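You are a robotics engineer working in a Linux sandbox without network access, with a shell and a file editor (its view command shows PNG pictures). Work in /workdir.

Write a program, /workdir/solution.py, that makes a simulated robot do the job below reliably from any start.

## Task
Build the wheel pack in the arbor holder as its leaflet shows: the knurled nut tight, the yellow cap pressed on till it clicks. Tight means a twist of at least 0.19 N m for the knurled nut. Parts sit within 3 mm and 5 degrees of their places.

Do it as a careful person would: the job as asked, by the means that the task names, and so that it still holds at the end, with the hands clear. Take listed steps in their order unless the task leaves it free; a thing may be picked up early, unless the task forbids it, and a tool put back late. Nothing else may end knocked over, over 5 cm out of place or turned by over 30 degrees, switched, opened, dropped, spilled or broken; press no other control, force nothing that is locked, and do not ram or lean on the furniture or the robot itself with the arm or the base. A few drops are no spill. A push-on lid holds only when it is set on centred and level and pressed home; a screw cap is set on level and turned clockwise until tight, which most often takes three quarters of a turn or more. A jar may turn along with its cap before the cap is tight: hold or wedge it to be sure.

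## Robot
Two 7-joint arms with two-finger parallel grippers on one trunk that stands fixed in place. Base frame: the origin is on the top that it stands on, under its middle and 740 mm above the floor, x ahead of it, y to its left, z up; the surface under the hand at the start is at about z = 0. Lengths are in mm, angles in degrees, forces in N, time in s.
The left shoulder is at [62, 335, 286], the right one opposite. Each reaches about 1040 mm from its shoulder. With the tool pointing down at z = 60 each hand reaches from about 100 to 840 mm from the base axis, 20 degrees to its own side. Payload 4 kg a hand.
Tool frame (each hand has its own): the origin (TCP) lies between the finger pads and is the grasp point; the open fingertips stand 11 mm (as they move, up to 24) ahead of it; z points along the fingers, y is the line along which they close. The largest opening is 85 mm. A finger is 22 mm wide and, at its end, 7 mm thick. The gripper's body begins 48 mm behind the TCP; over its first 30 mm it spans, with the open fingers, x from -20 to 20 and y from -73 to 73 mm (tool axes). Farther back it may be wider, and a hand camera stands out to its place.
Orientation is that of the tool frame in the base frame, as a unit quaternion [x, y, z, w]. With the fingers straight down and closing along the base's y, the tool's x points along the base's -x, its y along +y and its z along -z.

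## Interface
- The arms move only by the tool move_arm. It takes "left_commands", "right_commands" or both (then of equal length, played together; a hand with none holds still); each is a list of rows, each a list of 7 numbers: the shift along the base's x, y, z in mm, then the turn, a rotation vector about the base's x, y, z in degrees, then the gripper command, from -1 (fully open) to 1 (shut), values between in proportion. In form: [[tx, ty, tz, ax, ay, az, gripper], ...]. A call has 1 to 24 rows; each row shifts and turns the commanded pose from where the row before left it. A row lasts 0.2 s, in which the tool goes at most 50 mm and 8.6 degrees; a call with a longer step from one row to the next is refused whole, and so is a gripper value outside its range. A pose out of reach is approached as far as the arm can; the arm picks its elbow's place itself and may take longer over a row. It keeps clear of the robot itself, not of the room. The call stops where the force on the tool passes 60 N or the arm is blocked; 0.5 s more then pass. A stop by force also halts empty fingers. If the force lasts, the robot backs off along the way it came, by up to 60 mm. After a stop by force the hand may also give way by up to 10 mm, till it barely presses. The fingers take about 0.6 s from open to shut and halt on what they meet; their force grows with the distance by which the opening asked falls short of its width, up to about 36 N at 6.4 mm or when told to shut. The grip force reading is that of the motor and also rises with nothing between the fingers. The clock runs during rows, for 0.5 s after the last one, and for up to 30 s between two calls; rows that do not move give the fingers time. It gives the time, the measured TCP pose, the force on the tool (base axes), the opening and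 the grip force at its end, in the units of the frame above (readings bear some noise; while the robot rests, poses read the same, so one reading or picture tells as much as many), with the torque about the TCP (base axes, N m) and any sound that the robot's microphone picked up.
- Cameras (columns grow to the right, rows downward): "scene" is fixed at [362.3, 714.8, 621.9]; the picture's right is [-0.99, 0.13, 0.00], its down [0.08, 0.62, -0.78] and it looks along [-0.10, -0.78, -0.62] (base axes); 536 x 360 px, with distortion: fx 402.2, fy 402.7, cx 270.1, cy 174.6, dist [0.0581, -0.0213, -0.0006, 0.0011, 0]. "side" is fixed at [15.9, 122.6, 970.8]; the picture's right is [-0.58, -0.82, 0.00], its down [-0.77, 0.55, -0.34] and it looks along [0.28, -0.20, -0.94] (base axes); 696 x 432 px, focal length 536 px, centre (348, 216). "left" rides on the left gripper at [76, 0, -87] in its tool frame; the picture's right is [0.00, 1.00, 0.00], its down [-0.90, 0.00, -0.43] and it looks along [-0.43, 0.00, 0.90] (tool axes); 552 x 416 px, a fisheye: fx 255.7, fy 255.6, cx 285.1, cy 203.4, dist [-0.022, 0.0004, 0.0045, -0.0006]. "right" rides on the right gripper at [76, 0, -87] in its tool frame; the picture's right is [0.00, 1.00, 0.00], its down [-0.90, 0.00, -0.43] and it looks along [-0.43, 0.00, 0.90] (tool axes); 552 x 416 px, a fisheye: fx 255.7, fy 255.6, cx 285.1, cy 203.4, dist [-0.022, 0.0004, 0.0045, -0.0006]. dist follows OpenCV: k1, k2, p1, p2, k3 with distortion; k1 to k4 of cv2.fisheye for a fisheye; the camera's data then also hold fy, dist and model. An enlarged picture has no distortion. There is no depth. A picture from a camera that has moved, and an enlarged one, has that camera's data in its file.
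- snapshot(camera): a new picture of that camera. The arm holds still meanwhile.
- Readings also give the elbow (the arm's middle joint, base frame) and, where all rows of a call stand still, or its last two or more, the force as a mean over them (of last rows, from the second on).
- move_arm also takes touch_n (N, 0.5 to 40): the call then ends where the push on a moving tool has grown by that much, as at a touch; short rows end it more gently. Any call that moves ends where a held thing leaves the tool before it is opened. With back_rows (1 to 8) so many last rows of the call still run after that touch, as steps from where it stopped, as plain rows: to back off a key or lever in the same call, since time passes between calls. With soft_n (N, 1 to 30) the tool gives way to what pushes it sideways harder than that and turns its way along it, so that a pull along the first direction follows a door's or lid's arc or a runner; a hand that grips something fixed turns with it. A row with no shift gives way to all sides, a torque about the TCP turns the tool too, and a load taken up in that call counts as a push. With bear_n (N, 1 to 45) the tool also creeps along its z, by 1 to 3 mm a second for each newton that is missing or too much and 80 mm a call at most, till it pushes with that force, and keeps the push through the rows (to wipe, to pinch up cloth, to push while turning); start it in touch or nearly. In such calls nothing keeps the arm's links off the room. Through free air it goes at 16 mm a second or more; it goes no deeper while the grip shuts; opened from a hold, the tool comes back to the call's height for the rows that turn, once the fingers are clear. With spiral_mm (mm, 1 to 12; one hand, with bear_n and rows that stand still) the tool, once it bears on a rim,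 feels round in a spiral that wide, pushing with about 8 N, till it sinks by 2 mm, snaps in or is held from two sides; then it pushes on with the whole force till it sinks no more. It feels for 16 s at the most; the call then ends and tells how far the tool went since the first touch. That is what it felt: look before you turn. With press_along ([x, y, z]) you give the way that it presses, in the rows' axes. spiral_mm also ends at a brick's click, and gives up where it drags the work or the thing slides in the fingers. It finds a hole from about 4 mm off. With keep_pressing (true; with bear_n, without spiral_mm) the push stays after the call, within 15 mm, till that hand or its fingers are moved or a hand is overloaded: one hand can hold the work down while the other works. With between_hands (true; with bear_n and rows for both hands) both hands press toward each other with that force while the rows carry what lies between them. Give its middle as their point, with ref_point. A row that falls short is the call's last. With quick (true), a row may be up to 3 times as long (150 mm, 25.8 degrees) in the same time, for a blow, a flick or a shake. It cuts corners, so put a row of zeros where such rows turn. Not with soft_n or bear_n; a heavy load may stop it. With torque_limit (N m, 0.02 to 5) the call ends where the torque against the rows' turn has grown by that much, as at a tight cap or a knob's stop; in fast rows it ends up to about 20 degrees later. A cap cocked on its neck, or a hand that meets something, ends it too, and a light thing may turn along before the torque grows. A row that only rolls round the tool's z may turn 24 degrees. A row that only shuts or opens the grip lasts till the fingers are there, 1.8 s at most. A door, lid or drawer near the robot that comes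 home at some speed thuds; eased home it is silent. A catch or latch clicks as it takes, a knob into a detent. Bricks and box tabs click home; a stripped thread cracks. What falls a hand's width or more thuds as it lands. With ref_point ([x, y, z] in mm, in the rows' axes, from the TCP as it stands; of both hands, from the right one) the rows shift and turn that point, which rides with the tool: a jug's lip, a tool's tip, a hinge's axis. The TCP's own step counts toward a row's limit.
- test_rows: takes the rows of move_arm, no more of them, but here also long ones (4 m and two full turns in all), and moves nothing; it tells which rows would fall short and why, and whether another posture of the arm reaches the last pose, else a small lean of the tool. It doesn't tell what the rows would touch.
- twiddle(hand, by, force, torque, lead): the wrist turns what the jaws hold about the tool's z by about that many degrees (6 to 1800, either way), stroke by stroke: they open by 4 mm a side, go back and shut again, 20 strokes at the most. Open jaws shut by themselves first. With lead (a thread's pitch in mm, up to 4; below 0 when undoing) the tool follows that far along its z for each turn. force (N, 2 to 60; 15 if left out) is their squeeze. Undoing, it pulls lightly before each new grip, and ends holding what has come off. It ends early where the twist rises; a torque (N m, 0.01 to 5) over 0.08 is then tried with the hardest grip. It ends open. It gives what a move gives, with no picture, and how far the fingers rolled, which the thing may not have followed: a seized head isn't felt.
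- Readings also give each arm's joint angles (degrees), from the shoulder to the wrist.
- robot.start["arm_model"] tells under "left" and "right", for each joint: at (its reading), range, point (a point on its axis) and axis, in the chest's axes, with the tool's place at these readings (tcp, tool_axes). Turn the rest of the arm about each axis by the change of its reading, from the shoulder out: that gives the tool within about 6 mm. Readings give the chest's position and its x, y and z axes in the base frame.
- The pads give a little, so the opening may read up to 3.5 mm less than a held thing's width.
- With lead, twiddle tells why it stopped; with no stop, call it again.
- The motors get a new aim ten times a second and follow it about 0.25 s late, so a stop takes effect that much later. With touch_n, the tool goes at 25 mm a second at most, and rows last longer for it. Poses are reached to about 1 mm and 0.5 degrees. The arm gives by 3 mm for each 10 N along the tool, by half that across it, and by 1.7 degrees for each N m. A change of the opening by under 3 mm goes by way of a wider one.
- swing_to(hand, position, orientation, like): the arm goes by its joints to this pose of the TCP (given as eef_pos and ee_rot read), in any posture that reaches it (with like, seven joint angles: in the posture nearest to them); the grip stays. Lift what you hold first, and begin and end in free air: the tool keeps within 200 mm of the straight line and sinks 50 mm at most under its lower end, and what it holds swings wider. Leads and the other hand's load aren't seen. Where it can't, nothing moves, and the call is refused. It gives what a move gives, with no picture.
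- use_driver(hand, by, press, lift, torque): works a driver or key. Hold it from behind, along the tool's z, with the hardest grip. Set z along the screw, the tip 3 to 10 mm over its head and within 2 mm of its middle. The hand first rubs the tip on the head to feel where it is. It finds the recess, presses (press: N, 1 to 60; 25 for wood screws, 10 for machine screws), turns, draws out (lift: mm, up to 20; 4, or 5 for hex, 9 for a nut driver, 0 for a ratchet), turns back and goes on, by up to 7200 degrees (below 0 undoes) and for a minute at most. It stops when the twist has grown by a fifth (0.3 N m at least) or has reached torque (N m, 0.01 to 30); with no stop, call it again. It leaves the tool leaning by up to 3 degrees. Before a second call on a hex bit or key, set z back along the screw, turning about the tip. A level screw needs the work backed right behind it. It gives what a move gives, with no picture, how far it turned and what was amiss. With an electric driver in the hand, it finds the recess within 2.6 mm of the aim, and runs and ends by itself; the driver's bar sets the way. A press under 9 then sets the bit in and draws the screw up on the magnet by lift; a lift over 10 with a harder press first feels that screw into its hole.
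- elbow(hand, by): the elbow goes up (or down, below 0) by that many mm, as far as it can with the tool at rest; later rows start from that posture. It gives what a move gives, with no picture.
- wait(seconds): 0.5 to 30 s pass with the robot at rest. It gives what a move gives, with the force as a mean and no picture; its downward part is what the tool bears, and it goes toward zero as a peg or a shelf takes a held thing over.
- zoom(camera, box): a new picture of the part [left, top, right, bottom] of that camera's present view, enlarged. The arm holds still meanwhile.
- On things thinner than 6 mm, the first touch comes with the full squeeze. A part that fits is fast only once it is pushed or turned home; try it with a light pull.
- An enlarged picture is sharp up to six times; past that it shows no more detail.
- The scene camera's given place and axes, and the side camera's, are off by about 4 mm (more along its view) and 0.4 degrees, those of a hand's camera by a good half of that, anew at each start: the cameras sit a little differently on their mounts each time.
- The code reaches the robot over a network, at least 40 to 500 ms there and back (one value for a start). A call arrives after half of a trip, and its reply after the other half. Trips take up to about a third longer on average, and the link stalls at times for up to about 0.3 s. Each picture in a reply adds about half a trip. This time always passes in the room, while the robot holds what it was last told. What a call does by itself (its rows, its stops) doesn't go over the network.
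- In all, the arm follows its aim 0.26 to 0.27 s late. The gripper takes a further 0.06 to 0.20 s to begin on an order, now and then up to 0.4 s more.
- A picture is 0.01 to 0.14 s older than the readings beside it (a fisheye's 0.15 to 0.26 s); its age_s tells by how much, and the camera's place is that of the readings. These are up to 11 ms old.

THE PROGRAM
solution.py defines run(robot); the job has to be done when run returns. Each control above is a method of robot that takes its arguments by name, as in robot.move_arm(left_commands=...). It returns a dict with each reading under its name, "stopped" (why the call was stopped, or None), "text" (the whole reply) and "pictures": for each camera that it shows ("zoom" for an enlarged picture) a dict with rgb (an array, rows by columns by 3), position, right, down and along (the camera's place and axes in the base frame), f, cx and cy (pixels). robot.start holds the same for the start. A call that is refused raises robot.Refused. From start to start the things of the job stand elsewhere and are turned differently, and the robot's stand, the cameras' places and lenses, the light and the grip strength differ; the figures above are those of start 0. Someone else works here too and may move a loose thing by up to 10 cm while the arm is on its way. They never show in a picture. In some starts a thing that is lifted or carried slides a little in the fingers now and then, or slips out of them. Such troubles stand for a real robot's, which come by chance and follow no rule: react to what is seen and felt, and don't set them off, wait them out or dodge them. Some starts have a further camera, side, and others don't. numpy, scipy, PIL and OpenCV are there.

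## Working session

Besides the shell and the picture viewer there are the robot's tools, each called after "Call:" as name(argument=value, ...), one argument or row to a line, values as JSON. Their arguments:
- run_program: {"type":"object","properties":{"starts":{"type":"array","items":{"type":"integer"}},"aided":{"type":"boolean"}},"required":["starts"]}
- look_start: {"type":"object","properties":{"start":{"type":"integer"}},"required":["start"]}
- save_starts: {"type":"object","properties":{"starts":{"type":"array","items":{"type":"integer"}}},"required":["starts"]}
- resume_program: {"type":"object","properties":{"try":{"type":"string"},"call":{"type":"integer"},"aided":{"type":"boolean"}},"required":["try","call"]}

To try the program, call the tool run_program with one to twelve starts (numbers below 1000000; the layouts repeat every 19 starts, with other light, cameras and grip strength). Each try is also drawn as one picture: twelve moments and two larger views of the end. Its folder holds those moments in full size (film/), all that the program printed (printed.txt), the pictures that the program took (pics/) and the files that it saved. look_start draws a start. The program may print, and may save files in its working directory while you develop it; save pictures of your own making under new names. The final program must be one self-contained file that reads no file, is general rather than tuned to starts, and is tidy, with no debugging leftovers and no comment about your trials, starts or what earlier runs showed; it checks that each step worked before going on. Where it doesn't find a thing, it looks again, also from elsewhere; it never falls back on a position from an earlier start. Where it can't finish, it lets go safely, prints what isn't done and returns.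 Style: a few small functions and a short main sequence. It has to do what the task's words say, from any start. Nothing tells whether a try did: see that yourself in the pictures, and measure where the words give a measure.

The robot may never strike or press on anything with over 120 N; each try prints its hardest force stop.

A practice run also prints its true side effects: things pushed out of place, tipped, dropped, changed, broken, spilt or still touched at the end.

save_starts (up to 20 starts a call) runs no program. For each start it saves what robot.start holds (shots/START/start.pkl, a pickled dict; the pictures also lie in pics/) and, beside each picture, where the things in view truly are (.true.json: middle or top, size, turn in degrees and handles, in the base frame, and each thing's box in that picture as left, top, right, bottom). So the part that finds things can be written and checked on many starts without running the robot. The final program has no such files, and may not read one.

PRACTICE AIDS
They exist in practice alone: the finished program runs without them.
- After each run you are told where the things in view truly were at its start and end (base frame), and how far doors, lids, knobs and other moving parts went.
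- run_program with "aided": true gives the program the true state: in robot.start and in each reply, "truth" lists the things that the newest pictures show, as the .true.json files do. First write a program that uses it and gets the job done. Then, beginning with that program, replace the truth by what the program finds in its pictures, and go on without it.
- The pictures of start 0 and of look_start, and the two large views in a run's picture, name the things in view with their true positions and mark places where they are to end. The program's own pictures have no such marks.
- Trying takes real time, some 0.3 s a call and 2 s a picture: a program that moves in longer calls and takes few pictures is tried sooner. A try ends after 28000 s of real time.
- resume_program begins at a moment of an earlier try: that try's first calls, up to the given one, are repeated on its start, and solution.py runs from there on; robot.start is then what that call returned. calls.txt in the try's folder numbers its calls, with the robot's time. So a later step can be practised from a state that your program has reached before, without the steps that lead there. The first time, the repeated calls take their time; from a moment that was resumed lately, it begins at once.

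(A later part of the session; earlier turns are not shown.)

View /tmp/a.png

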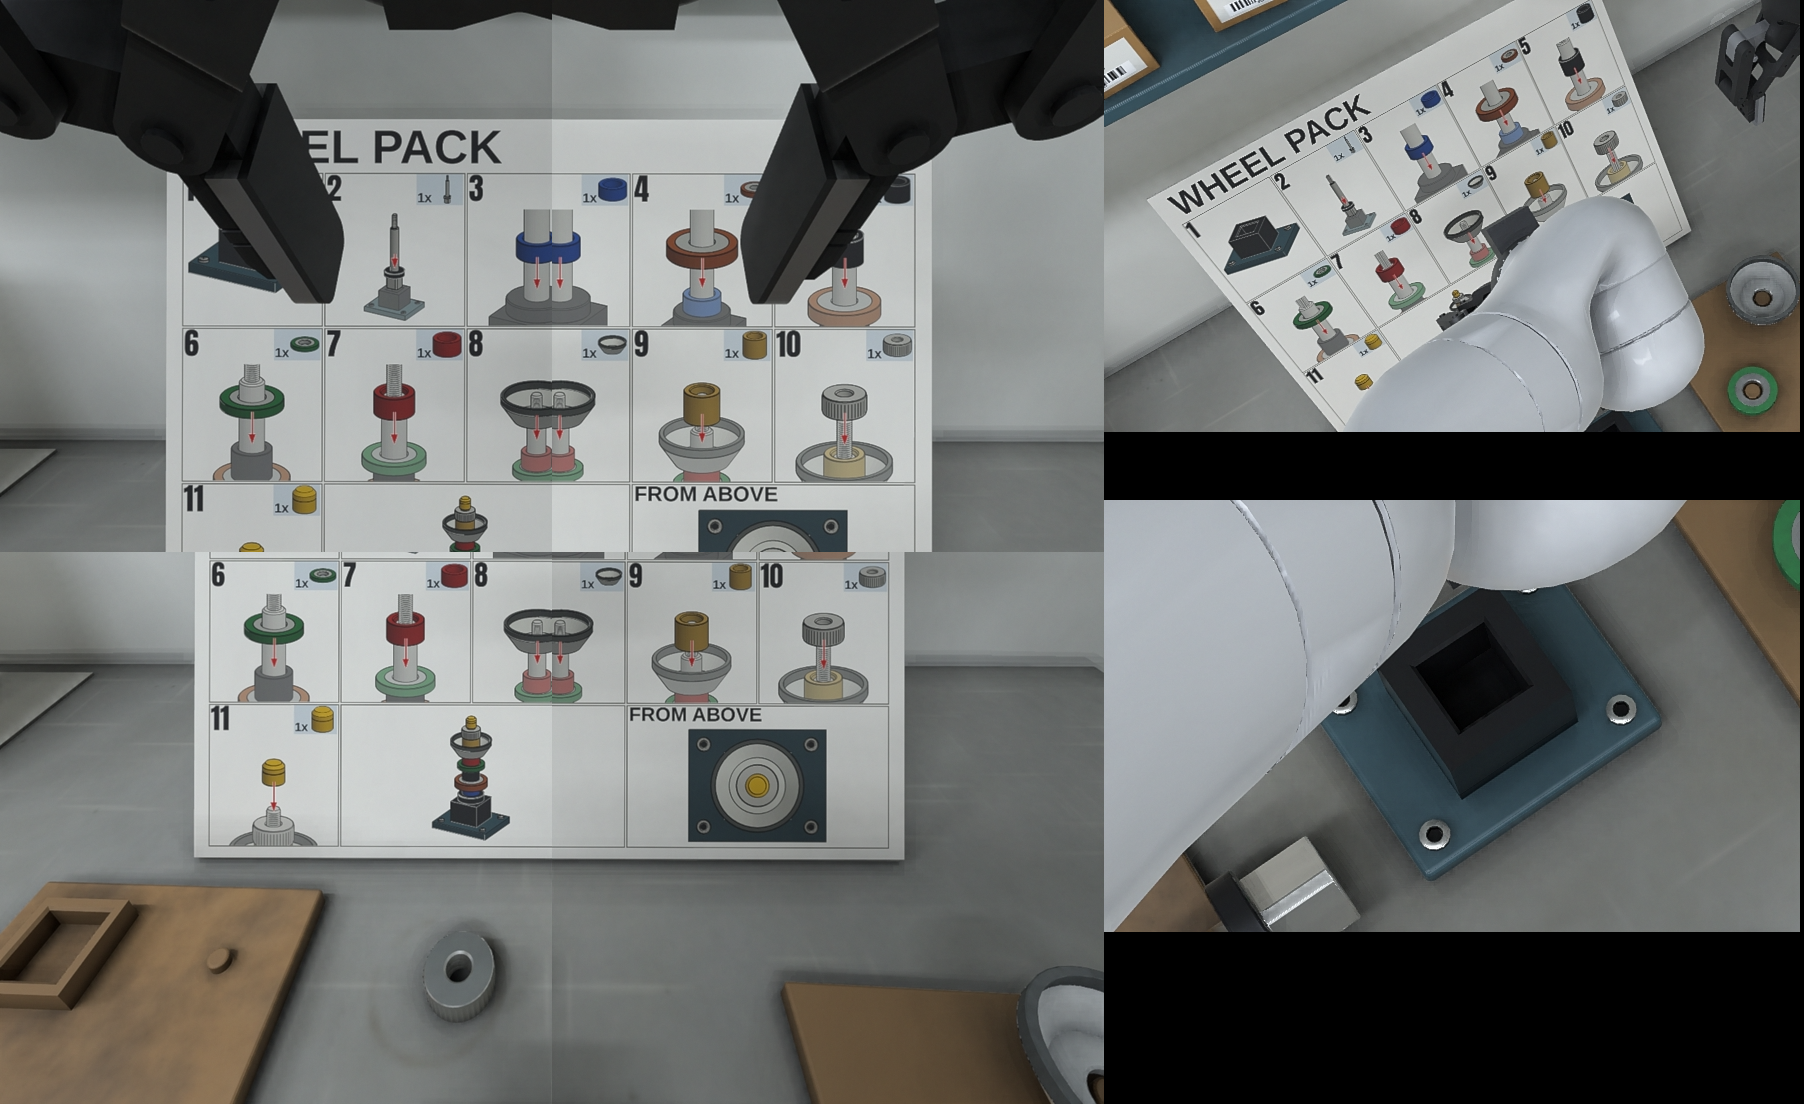

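```bash
cd /workdir; cat > lib0.py <<'E'
import numpy as np, cv2, pickle
from scipy.spatial.transform import Rotation as Rot
CAM=np.array([76,0,-87.])
def unit(v): v=np.asarray(v,float); return v/np.linalg.norm(v)
def project(c,P):
    P=np.asarray(P,float)-c['position']
    x,y,z=P@c['right'],P@c['down'],P@c['along']
    if c.get('model')=='fisheye':
        r=np.hypot(x,y)+1e-9; th=np.arctan2(r,z); k=c['dist']
        s=th*(1+k[0]*th**2+k[1]*th**4+k[2]*th**6+k[3]*th**8)/r
        x,y=x*s,y*s
    else:
        x,y=x/z,y/z
        if 'dist' in c:
            k1,k2,p1,p2,k3=c['dist']; r2=x*x+y*y; g=1+k1*r2+k2*r2*r2+k3*r2**3
            x,y=x*g+2*p1*x*y+p2*(r2+2*x*x),y*g+p1*(r2+2*y*y)+2*p2*x*y
    return np.stack([c['f']*x+c['cx'],c.get('fy',c['f'])*y+c['cy']],-1)
def tool(az,lean=0):
    # az: direction (deg) in which camera stands out; lean about tool y (camera looks straight down at lean=25)
    return Rot.from_euler('z',az-180,degrees=True)*Rot.from_quat([0,1,0,0])*Rot.from_euler('y',lean,degrees=True)
class Arm:
    def __init__(s,robot,h):
        s.r=robot;s.h=h;s.last=robot.start;s.g=-1
        s.p=np.array(s.last[h+'_eef_pos']);s.R=Rot.from_quat(s.last[h+'_ee_rot'])
    def go(s,p,R=None,step=45,**kw):
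        R=s.R if R is None else R
        d=np.array(p,float)-s.p;a=np.degrees((R*s.R.inv()).as_rotvec())
        n=int(max(1,np.ceil(np.linalg.norm(d)/step),np.ceil(np.linalg.norm(a)/8)))
        rows=[[*(d/n),*(a/n),s.g]]*n
        for i in range(0,n,24):
            s.last=s.r.move_arm(**{s.h+'_commands':rows[i:i+24]},**kw)
            if s.last['stopped']: print('STOP',s.last['stopped'])
        s.p=np.array(s.last[s.h+'_eef_pos']);s.R=Rot.from_quat(s.last[s.h+'_ee_rot'])
        return s.last
    def cam(s):
        c=dict(s.r.start['pictures'][s.h]); c.pop('rgb')
        R0=Rot.from_quat(s.r.start[s.h+'_ee_rot']);p0=np.array(s.r.start[s.h+'_eef_pos']);D=s.R*R0.inv()
        c['position']=s.p+D.apply(c['position']-p0)
        for k in('right','down','along'): c[k]=D.apply(c[k])
        return c
    def zoom(s,P,half):
        c=s.cam();u=project(c,P);h=half*c['f']/np.linalg.norm(np.array(P)-c['position'])
        return s.r.zoom(camera=s.h,box=[float(x) for x in(u[0]-h,u[1]-h,u[0]+h,u[1]+h)])
    def view(s,P,az,lean,dist,half,off=8):
        R=tool(az,lean); d=R.apply([-np.sin(np.radians(off)),0,np.cos(np.radians(off))])
        p=np.array(P)-d*dist-R.apply(CAM)
        s.go(p,R); s.r.wait(seconds=0.5)
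        return s.zoom(P,half)
E
cat > solution.py <<'E'
import sys; sys.path.insert(0,'/workdir')
from lib0 import *
import os
def run(robot):
    print(os.getcwd())
    L=Arm(robot,'left');R=Arm(robot,'right')
    def v(A,*a,**k):
        r=A.view(*a,**k); print(a,r['text'],A.p, A.last[A.h+'_joint angles'])
    v(L,[287,215,23],180,0,260,105)
    L.zoom([290,150,23],40); L.zoom([290,280,23],40)
    v(L,[417,78,8],180,0,190,28)
    v(L,[417,78,8],180,-25,190,28)
    v(L,[325,30,30],180,0,230,70)
    v(L,[148,200,14],180,0,190,28)
    v(L,[214,163,15],180,0,190,28)
    v(L,[166,47,12],180,0,190,28)
    L.go([400,250,300],tool(180))
    v(R,[225,-254,9],180,0,190,20)
    v(R,[225,-254,9],180,35,220,20)
    v(R,[364,-177,38],180,0,220,48)
    v(R,[364,-177,38],180,-35,220,48,off=20)
    v(R,[204,-175,30],180,0,220,40)
    v(R,[287,-109,30],180,0,220,40)
    v(R,[287,-109,30],180,-35,220,40,off=20)
E
```

```text
(no output)
```

Call:
run_program(
  starts=[0],
  aided=true,
)

```text
start 0: the program ran to its end; ended at 43 s after 45 calls; force stops 0; side effects: none; picture: runs/003_start0/film.png
truly, at the start (base frame, mm): wheel arbor middle [287.0, 215.0, 23.0], turned 0.0 degrees; blue spacer middle [214.0, 163.0, 15.0], turned -7.0 degrees; wide grinding wheel middle [204.0, -175.0, 30.0], turned -93.0 degrees; black spacer middle [166.0, 47.0, 12.0], turned 24.0 degrees; narrow grinding wheel middle [287.0, -109.0, 28.0], turned -93.0 degrees; red spacer middle [244.0, 339.0, 16.0], turned -75.0 degrees; cup grinding wheel middle [364.0, -177.0, 38.0], turned -93.0 degrees; brass bush middle [148.0, 200.0, 14.0], turned 144.0 degrees; knurled nut middle [417.0, 78.0, 8.0], turned -128.0 degrees; thread cap middle [225.0, -254.0, 9.0], turned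 -115.0 degrees; wheel carton middle [628.0, 85.0, 440.0], turned -94.0 degrees; wheel pack leaflet middle [579.0, 40.0, 133.0], turned -90.0 degrees; wheel carton middle [624.0, 218.0, 440.0], turned -86.0 degrees; wheel board middle [285.0, -144.0, 15.0], turned -93.0 degrees; wheel carton middle [632.0, 350.0, 440.0], turned -90.0 degrees; spacer board middle [336.0, 245.0, 13.0], turned -92.0 degrees
truly, at the end (base frame, mm): wheel arbor middle [287.0, 215.0, 23.0], turned 0.0 degrees; blue spacer middle [214.0, 163.0, 15.0], turned -7.0 degrees; wide grinding wheel middle [204.0, -175.0, 30.0], turned -93.0 degrees; black spacer middle [166.0, 47.0, 12.0], turned 24.0 degrees; narrow grinding wheel middle [287.0, -109.0, 28.0], turned -93.0 degrees; red spacer middle [244.0, 339.0, 16.0], turned -75.0 degrees; cup grinding wheel middle [364.0, -177.0, 38.0], turned -93.0 degrees; brass bush middle [148.0, 200.0, 14.0], turned 144.0 degrees; knurled nut middle [417.0, 78.0, 8.0], turned -128.0 degrees; thread cap middle [225.0, -254.0, 9.0], turned -115.0 degrees; wheel board middle [285.0, -144.0, 15.0], turned -93.0 degrees; wheel carton middle [624.0, 218.0, 440.0], turned -86.0 degrees; wheel carton middle [632.0, 350.0, 440.0], turned -90.0 degrees; spacer board middle [336.0, 245.0, 13.0], turned -92.0 degrees; long hose middle [390.0, 415.0, 51.0], turned -90.0 degrees; wheel carton middle [628.0, 85.0, 440.0], turned -94.0 degrees
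/workdir/runs/003_start0
([287, 215, 23], 180, 0, 260, 105) 1.99 times; it has an f, cx and cy of its own [326.  215.3 192.6] [6.0, 7.5, -18.8, 122.9, 3.1, 50.0, 153.2]
([417, 78, 8], 180, 0, 190, 28) 6.44 times; it has an f, cx and cy of its own [466.7  76.  110.2] [22.0, 36.8, -15.2, 95.5, 12.0, 49.5, 137.8]
([417, 78, 8], 180, -25, 190, 28) 6.37 times; it has an f, cx and cy of its own [420.   78.9 120.7] [61.0, 24.9, 17.7, 124.3, 37.6, 17.4, 99.3]
([325, 30, 30], 180, 0, 230, 70) 2.89 times; it has an f, cx and cy of its own [369.8  30.2 169.8] [36.2, 25.6, -10.7, 101.4, 5.7, 53.4, 130.6]
([148, 200, 14], 180, 0, 190, 28) 6.45 times; it has an f, cx and cy of its own [198.3 197.4 116.7] [11.7, 8.8, -35.1, 144.9, 10.6, 28.7, 124.2]
([214, 163, 15], 180, 0, 190, 28) 6.36 times; it has an f, cx and cy of its own [264.3 164.6 115. ] [12.5, 17.0, -31.5, 134.2, 16.4, 32.4, 123.2]
([166, 47, 12], 180, 0, 190, 28) 6.47 times; it has an f, cx and cy of its own [212.9  47.4 112.7] [37.7, 23.4, -30.7, 124.7, 20.0, 36.7, 97.4]
([225, -254, 9], 180, 0, 190, 20) 8.05 times; it has an f, cx and cy of its own [ 276.1 -254.   109.9] [-29.0, 22.2, -60.1, 139.6, 35.8, 34.1, 120.0]
STOP stopped in row 3 (right hand): the arm was blocked (upper arm on something outside); the commanded pose is now the measured one
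([225, -254, 9], 180, 35, 220, 20) 8.05 times; it has an f, cx and cy of its own [ 294.4 -253.6  108.8] [-26.5, 29.2, -56.3, 130.5, 30.6, 44.4, 128.7]
([364, -177, 38], 180, 0, 220, 48) 4.24 times; it has an f, cx and cy of its own [ 409.4 -177.9  166.5] [-15.4, 31.1, -55.6, 109.2, 30.6, 56.3, 125.9]
([364, -177, 38], 180, -35, 220, 48) 4.41 times; it has an f, cx and cy of its own [ 323.7 -176.9  145.4] [19.6, 10.5, -35.5, 144.9, 72.9, 29.1, 60.0]
([204, -175, 30], 180, 0, 220, 40) 5.18 times; it has an f, cx and cy of its own [ 249.1 -173.9  160.8] [-14.6, 11.8, -60.6, 132.1, 15.0, 42.9, 123.2]
([287, -109, 30], 180, 0, 220, 40) 5.22 times; it has an f, cx and cy of its own [ 332.4 -109.6  161.6] [0.1, 25.9, -51.7, 115.2, 25.7, 51.2, 114.2]
([287, -109, 30], 180, -35, 220, 40) 5.69 times; it has an f, cx and cy of its own [ 218.7 -108.9  129. ] [75.6, 21.2, -24.4, 144.6, 67.9, 48.1, 19.8]
```

```bash
cd /workdir; cat > mont.py <<'E'
import sys,glob
from PIL import Image, ImageDraw
def mont(files,out,cols=4,sz=450):
    rows=(len(files)+cols-1)//cols
    W=Image.new('RGB',(cols*sz,rows*sz))
    for j,f in enumerate(files):
        im=Image.open(f).convert('RGB'); s=sz/max(im.size); im=im.resize((int(im.size[0]*s),int(im.size[1]*s)),Image.LANCZOS)
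        ImageDraw.Draw(im).text((4,4),f.split('/')[-1][:-4],fill=(255,255,0)); W.paste(im,((j%cols)*sz,(j//cols)*sz))
    W.save(out)
if __name__=='__main__':
    mont(sys.argv[4:],sys.argv[1],int(sys.argv[2]),int(sys.argv[3]))
E
python3 mont.py /tmp/a.png 4 480 runs/003_start0/pics/*zoom.png; grep -i -B1 -A1 block runs/003_start0/printed.txt; python3 - <<'E'
import json
for f in ['runs/003_start0/pics/003_zoom.json']: print(open(f).read())
E
```

```text
([225, -254, 9], 180, 0, 190, 20) 8.05 times; it has an f, cx and cy of its own [ 276.1 -254.   109.9] [-29.0, 22.2, -60.1, 139.6, 35.8, 34.1, 120.0]
STOP stopped in row 3 (right hand): the arm was blocked (upper arm on something outside); the commanded pose is now the measured one
([225, -254, 9], 180, 35, 220, 20) 8.05 times; it has an f, cx and cy of its own [ 294.4 -253.6  108.8] [-26.5, 29.2, -56.3, 130.5, 30.6, 44.4, 128.7]
{"position": [251.1, 214.5, 278.7], "right": [-0.0012, 1.0, 0.0015], "down": [0.9033, 0.0004, 0.429], "along": [0.429, 0.0018, -0.9033], "f": 507.9, "cx": 273.7, "cy": 490.0, "age_s": 0.191}
```

View /tmp/a.png

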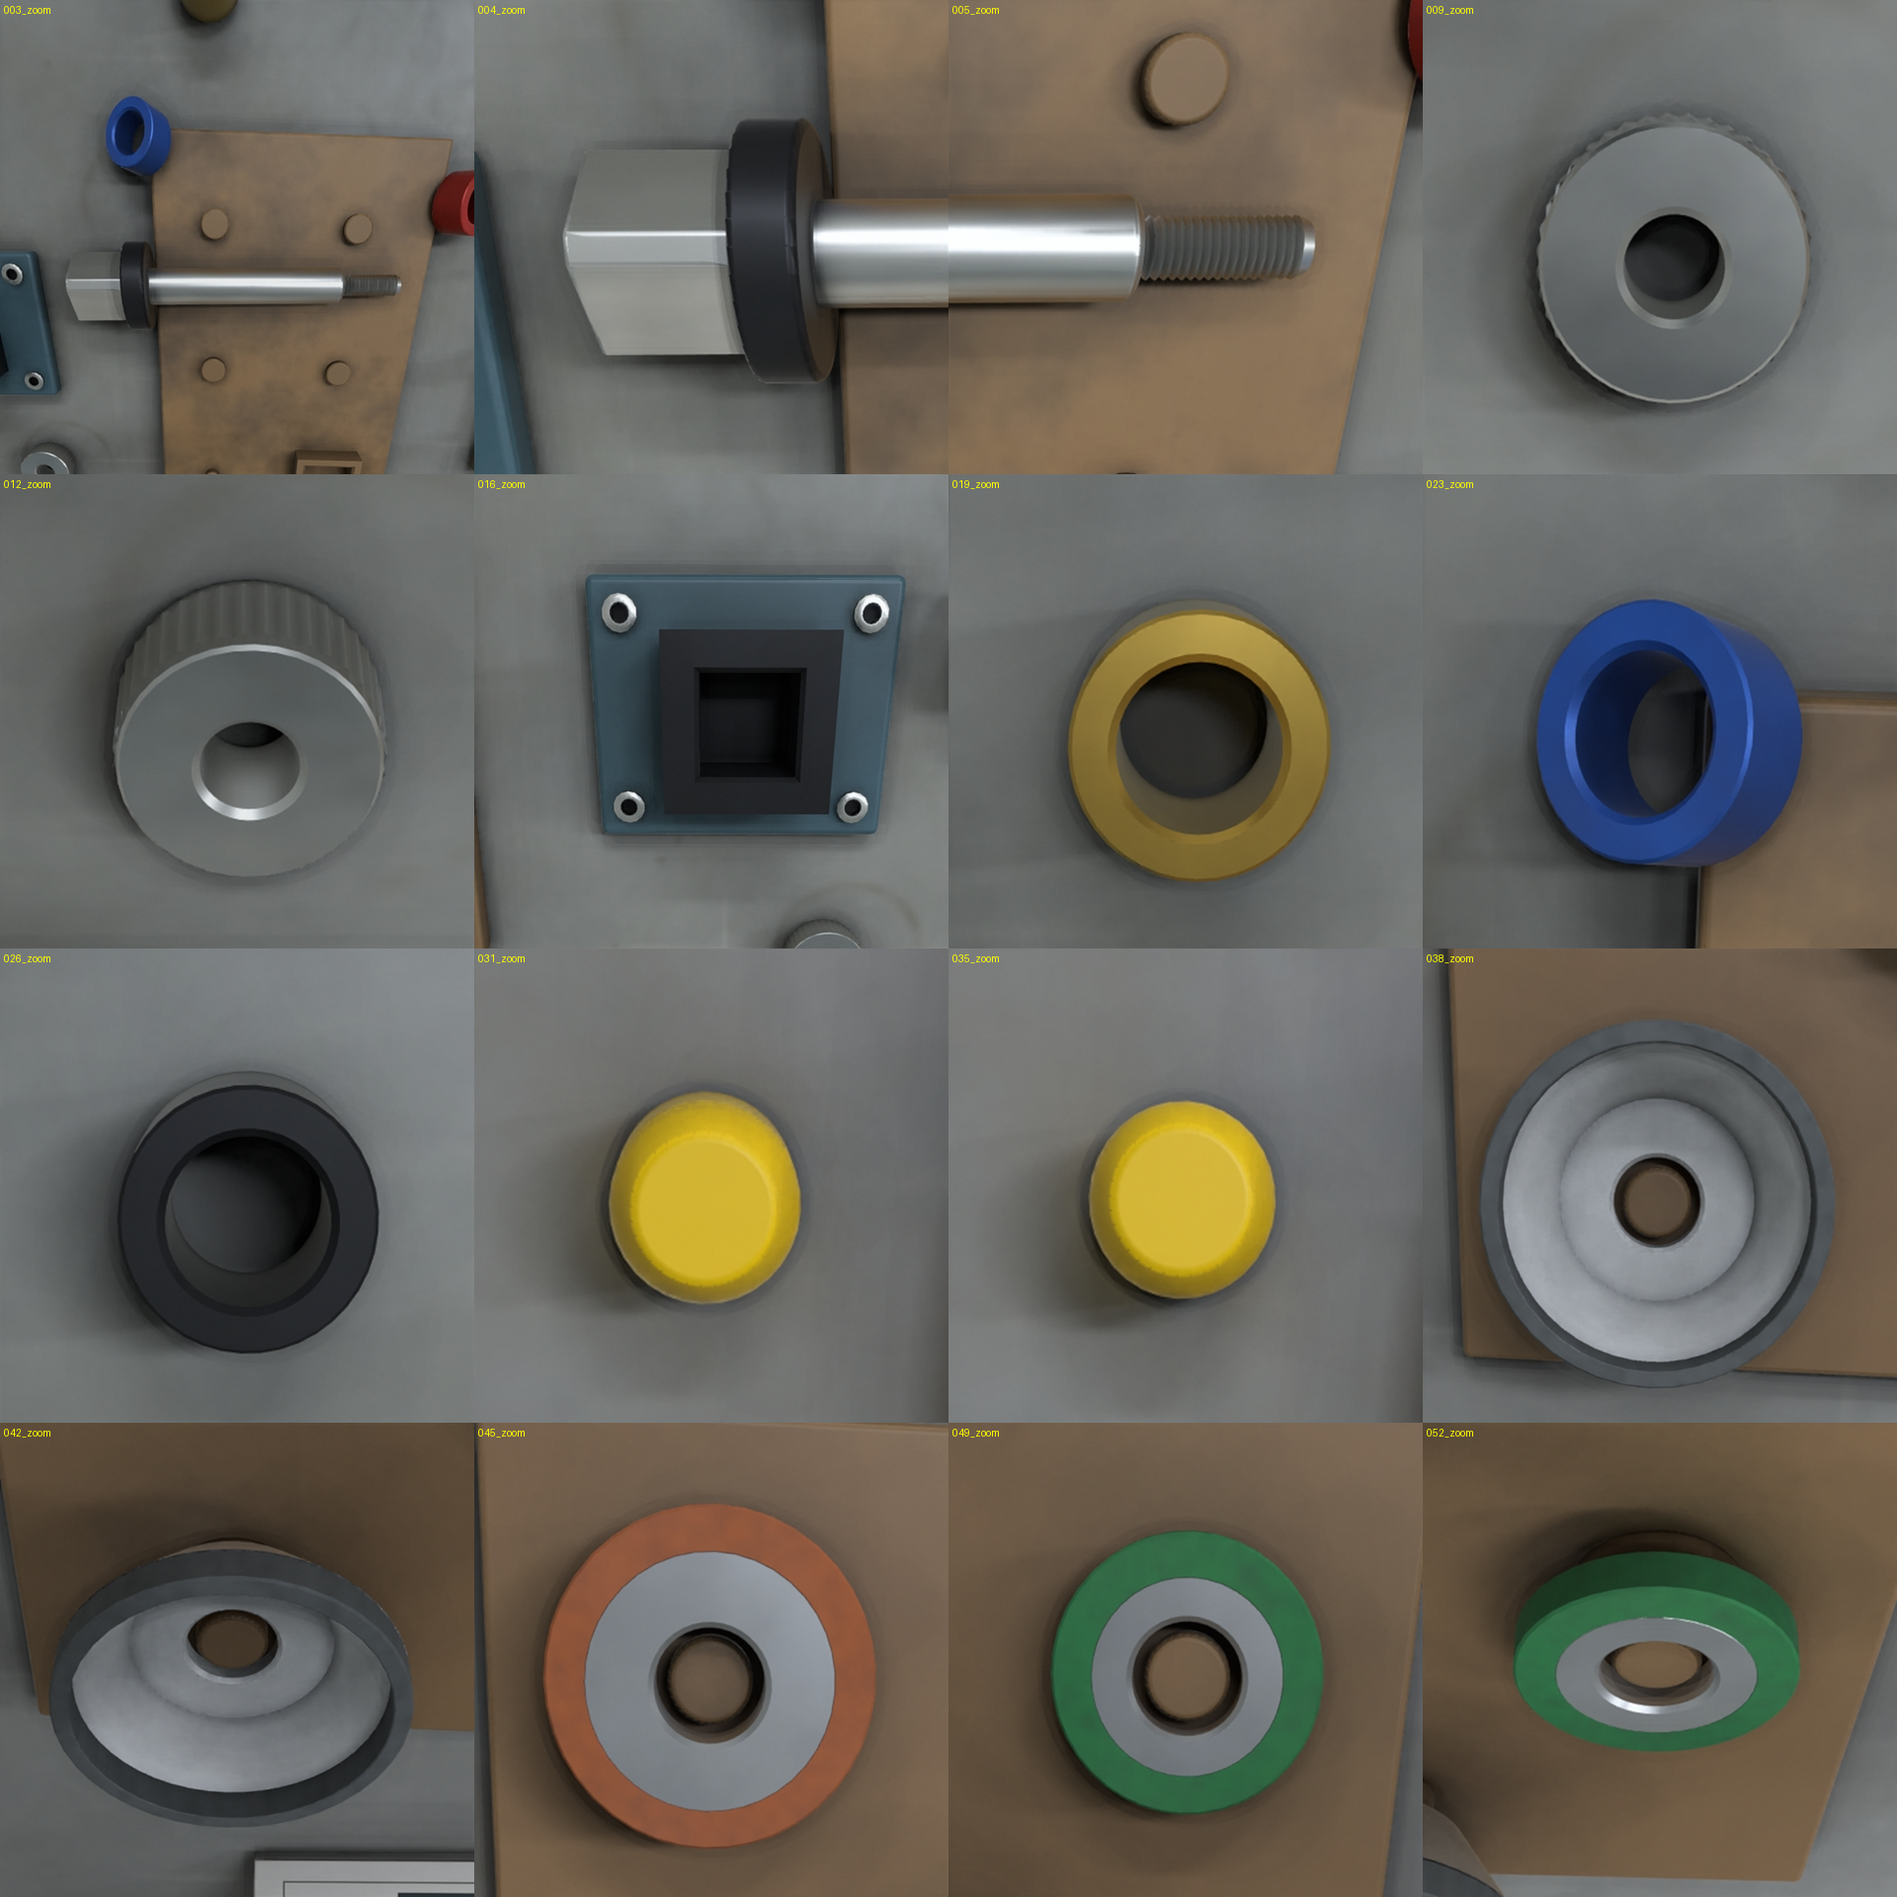

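```bash
cd /workdir; cat > solution.py <<'E'
import sys; sys.path.insert(0,'/workdir')
from lib0 import *
import os
def frame(z,x):
    z=unit(z);x=unit(np.array(x,float)-z*(np.array(x)@z));return Rot.from_matrix(np.stack([x,np.cross(z,x),z],1))
def run(robot):
    L=Arm(robot,'left');R=Arm(robot,'right')
    log=[]
    def keep(r,tag):
        log.append((tag,{k:v for k,v in r.items()}))
    r=robot.elbow(hand='right',by=100); print(r['text'])
    r=robot.elbow(hand='left',by=100); print(r['left_joint angles'],r['left_elbow'],r['t'])
    L.go([380,220,230],tool(180))
    r=robot.test_rows(right_commands=[[0,0,0,64.5,0,0,-1],[0,900,0,0,0,0,-1]]); print(r)
    # right camera looks along +y
    Rr=frame([0,np.cos(np.radians(25)),-np.sin(np.radians(25))],[0,0,1])
    Rr=frame([0,1,-0.2],[0,0,1])
    p=np.array([380,-110,340])-Rr.apply(CAM)
    r=robot.swing_to(hand='right',position=p.tolist(),orientation=Rr.as_quat().tolist()); print(r['text'])
    R.p=np.array(r['right_eef_pos']);R.R=Rot.from_quat(r['right_ee_rot'])
    keep(R.zoom([380,220,350],150),'side')
    keep(R.zoom([380,220,260],70),'side_close')
    L.go(L.p,tool(90))
    keep(R.zoom([380,220,350],150),'front')
    for g in(-1,-0.5,0,0.3,0.6,1):
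        L.g=g; r=L.go(L.p); r=robot.wait(seconds=0.5); print(g,r['left_grip_width'],r['left_gripper_force'],r['left_eef_pos'],r['left_ee_rot'])
        keep(r,'state')
        keep(R.zoom([380,220,265],80),f'open{g}')
        keep(robot.snapshot(camera='left'),f'own{g}')
    pickle.dump(log,open('log.pkl','wb'))
E
```

```text
(no output)
```

Call:
run_program(
  starts=[0],
)

```text
start 0: the program crashed; ended at 7 s after 6 calls; force stops 0; side effects: none; picture: runs/004_start0/film.png
truly, at the start (base frame, mm): wheel arbor middle [287.0, 215.0, 23.0], turned 0.0 degrees; blue spacer middle [214.0, 163.0, 15.0], turned -7.0 degrees; wide grinding wheel middle [204.0, -175.0, 30.0], turned -93.0 degrees; black spacer middle [166.0, 47.0, 12.0], turned 24.0 degrees; narrow grinding wheel middle [287.0, -109.0, 28.0], turned -93.0 degrees; red spacer middle [244.0, 339.0, 16.0], turned -75.0 degrees; cup grinding wheel middle [364.0, -177.0, 38.0], turned -93.0 degrees; brass bush middle [148.0, 200.0, 14.0], turned 144.0 degrees; knurled nut middle [417.0, 78.0, 8.0], turned -128.0 degrees; thread cap middle [225.0, -254.0, 9.0], turned -115.0 degrees; wheel carton middle [628.0, 85.0, 440.0], turned -94.0 degrees; wheel pack leaflet middle [579.0, 40.0, 133.0], turned -90.0 degrees; wheel carton middle [624.0, 218.0, 440.0], turned -86.0 degrees; wheel board middle [285.0, -144.0, 15.0], turned -93.0 degrees; wheel carton middle [632.0, 350.0, 440.0], turned -90.0 degrees; spacer board middle [336.0, 245.0, 13.0], turned -92.0 degrees
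truly, at the end (base frame, mm): wheel arbor middle [287.0, 215.0, 23.0], turned 0.0 degrees; blue spacer middle [214.0, 163.0, 15.0], turned -7.0 degrees; wide grinding wheel middle [204.0, -175.0, 30.0], turned -93.0 degrees; black spacer middle [166.0, 47.0, 12.0], turned 24.0 degrees; narrow grinding wheel middle [287.0, -109.0, 28.0], turned -93.0 degrees; red spacer middle [244.0, 339.0, 16.0], turned -75.0 degrees; cup grinding wheel middle [364.0, -177.0, 38.0], turned -93.0 degrees; brass bush middle [148.0, 200.0, 14.0], turned 144.0 degrees; knurled nut middle [417.0, 78.0, 8.0], turned -128.0 degrees; thread cap middle [225.0, -254.0, 9.0], turned -115.0 degrees; spacer board middle [336.0, 245.0, 13.0], turned -92.0 degrees; wheel board middle [285.0, -144.0, 15.0], turned -93.0 degrees; long hose middle [390.0, 415.0, 51.0], turned -90.0 degrees; medium hose middle [330.0, 415.0, 42.0], turned -90.0 degrees; wheel pack leaflet middle [579.0, 40.0, 133.0], turned -90.0 degrees; needle nozzle middle [270.0, 415.0, 37.0], turned -90.0 degrees
_torque: [0.0, -0.02, -0.02]
right_grip_width: 85.1
right_gripper_force: 0.1
right_joint angles: [-26.9, 13.1, -53.4, 98.0, 10.9, 74.3, 151.3]
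right_elbow: [138.6, -380.0, 697.7]
right hand out of reach, approached as far as the arm can: row 1
chest position: [0.1, 0.0, 285.8]
chest axes: [[1.0, 0.0, 0.0], [0.0, 1.0, 0.0], [0.0, 0.0, 1.0]]
[19.7, 23.4, -19.3, 79.3, 7.7, 78.6, 141.0] [216.7, 279.7, 670.5] 2.5
{'stopped': None, 'text': 'right hand would fall short: row 2 (row 2: the arm would meet the other arm; short by 333.0 mm and 0.0 degrees; no clear posture reaches the last pose from here)', 'right hand would fall short': 'row 2 (row 2: the arm would meet the other arm; short by 333.0 mm and 0.0 degrees; no clear posture reaches the last pose from here)', 'pictures': {}}
t: 6.6
left_eef_pos: [380.5, 219.2, 228.2]
left_ee_rot: [0.0, 1.0, 0.0, 0.0]
left_force: [-1.0, -0.7, -0.8]
left_ft_torque: [-0.02, 0.02, 0.04]
left_grip_width: 85.3
left_gripper_force: 0.1
left_joint angles: [3.5, 10.6, -18.0, 111.1, 3.8, 58.9, 156.8]
left_elbow: [134.8, 330.7, 699.7]
right_eef_pos: [376.7, -133.9, 233.4]
right_ee_rot: [0.102, 0.967, 0.2, -0.122]
right_force: [0.4, 0.2, -0.6]
right_ft_torque: [0.0, 0.01, -0.01]
right_grip_width: 85.1
right_gripper_force: 0.0
right_joint angles: [-30.7, 28.4, -58.0, 106.1, -3.9, 58.7, 145.9]
right_elbow: [222.0, -436.5, 658.4]
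the right upper arm leant on something, up to 30 N
chest position: [0.1, 0.0, 285.8]
chest axes: [[1.0, 0.0, 0.0001], [0.0, 1.0, -0.0002], [-0.0001, 0.0002, 1.0]]
stops so far: 1
stopped (right hand): the arm was blocked (upper arm on something outside); the commanded pose is now the measured one
Traceback (most recent call last):
  File "solution.py", line 21, in run
    keep(R.zoom([380,220,350],150),'side')
         ~~~~~~^^^^^^^^^^^^^^^^^^^
  File "/workdir/lib0.py", line 43, in zoom
    return s.r.zoom(camera=s.h,box=[float(x) for x in(u[0]-h,u[1]-h,u[0]+h,u[1]+h)])
           ~~~~~~~~^^^^^^^^^^^^^^^^^^^^^^^^^^^^^^^^^^^^^^^^^^^^^^^^^^^^^^^^^^^^^^^^^
Refused: 698.8666020176162 is not a number from 0 to 552
```

```bash
cd /workdir; python3 mont.py /tmp/a.png 3 600 shots/{2,5,8,3,7,13}/pics/000_side.png; python3 -c "
from PIL import Image
im=Image.open('/tmp/a.png'); W=Image.new('RGB',(1800,780)); W.paste(im.crop((0,0,1800,390)),(0,0)); W.paste(im.crop((0,600,1800,990)),(0,390)); W.save('/tmp/a.png')"; head -20 runs/004_start0/printed.txt; cat runs/004_start0/calls.txt
```

```text
t: 1.6
left_eef_pos: [452.5, 80.9, 301.9]
left_ee_rot: [0.0, 1.0, 0.0, 0.0]
left_force: [0.0, 0.1, 1.4]
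left_ft_torque: [-0.01, 0.04, -0.04]
left_grip_width: 85.3
left_gripper_force: 0.1
left_joint angles: [19.7, 23.4, -19.3, 79.3, 7.7, 78.6, 141.0]
left_elbow: [216.7, 279.7, 670.5]
right_eef_pos: [399.9, -226.7, 303.7]
right_ee_rot: [-0.001, 1.0, 0.0, 0.0]
right_force: [0.4, 0.0, 0.4]
right_ft_torque: [0.0, -0.02, -0.02]
right_grip_width: 85.1
right_gripper_force: 0.1
right_joint angles: [-26.9, 13.1, -53.4, 98.0, 10.9, 74.3, 151.3]
right_elbow: [138.6, -380.0, 697.7]
right hand out of reach, approached as far as the arm can: row 1
chest position: [0.1, 0.0, 285.8]
chest axes: [[1.0, 0.0, 0.0], [0.0, 1.0, 0.0], [0.0, 0.0, 1.0]]
1 1.6 s elbow
2 2.5 s elbow
3 4.6 s move_arm
4 4.7 s test_rows
5 6.6 s swing_to
```

View /tmp/a.png

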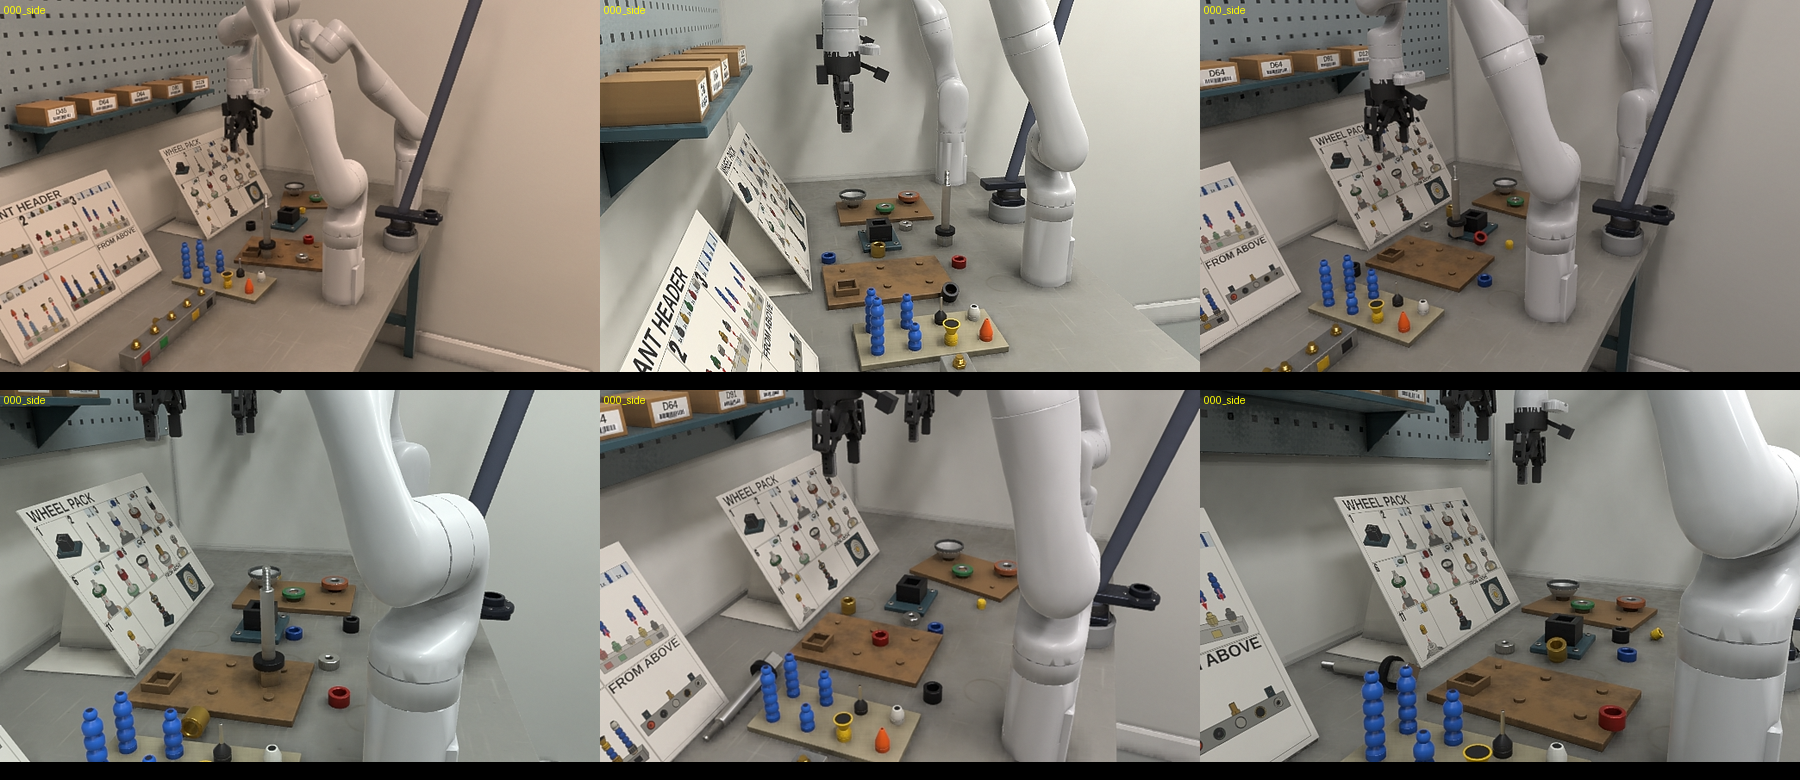

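```bash
cd /workdir; cat > ortho.py <<'E'
from lib0 import *
def ortho(c,z=0,x=(-50,850),y=(-750,650),res=2.):
    X,Y=np.meshgrid(np.arange(x[1],x[0],-res),np.arange(y[1],y[0],-res),indexing='ij')
    P=np.stack([X,Y,np.full_like(X,z)],-1)
    u=project(c,P).astype(np.float32)
    im=cv2.remap(c['rgb'],u[...,0],u[...,1],cv2.INTER_LINEAR)
    im[(P-c['position'])@c['along']<1]=0
    return im
def grid(im,x=(-50,850),y=(-750,650),res=2.,step=100):
    im=im.copy()
    for X in range(int(np.ceil(x[0]/step))*step,x[1],step):
        r=int((x[1]-X)/res); im[r:r+1,::4]=(255,255,0); cv2.putText(im,str(X),(2,r-2),0,0.35,(255,0,0))
    for Y in range(int(np.ceil(y[0]/step))*step,y[1],step):
        c=int((y[1]-Y)/res); im[::4,c:c+1]=(255,255,0); cv2.putText(im,str(Y),(c+2,10),0,0.35,(255,0,0))
    return im
if __name__=='__main__':
    ims=[]
    for i,cam in((0,'right'),(5,'right'),(6,'right'),(10,'scene')):
        s=pickle.load(open(f'shots/{i}/start.pkl','rb'))
        ims.append(grid(ortho(s['pictures'][cam])))
    cv2.imwrite('/tmp/a.png',np.vstack([np.hstack(ims[:2]),np.hstack(ims[2:])])[...,::-1])
E
python3 ortho.py
```

```text
(no output)
```

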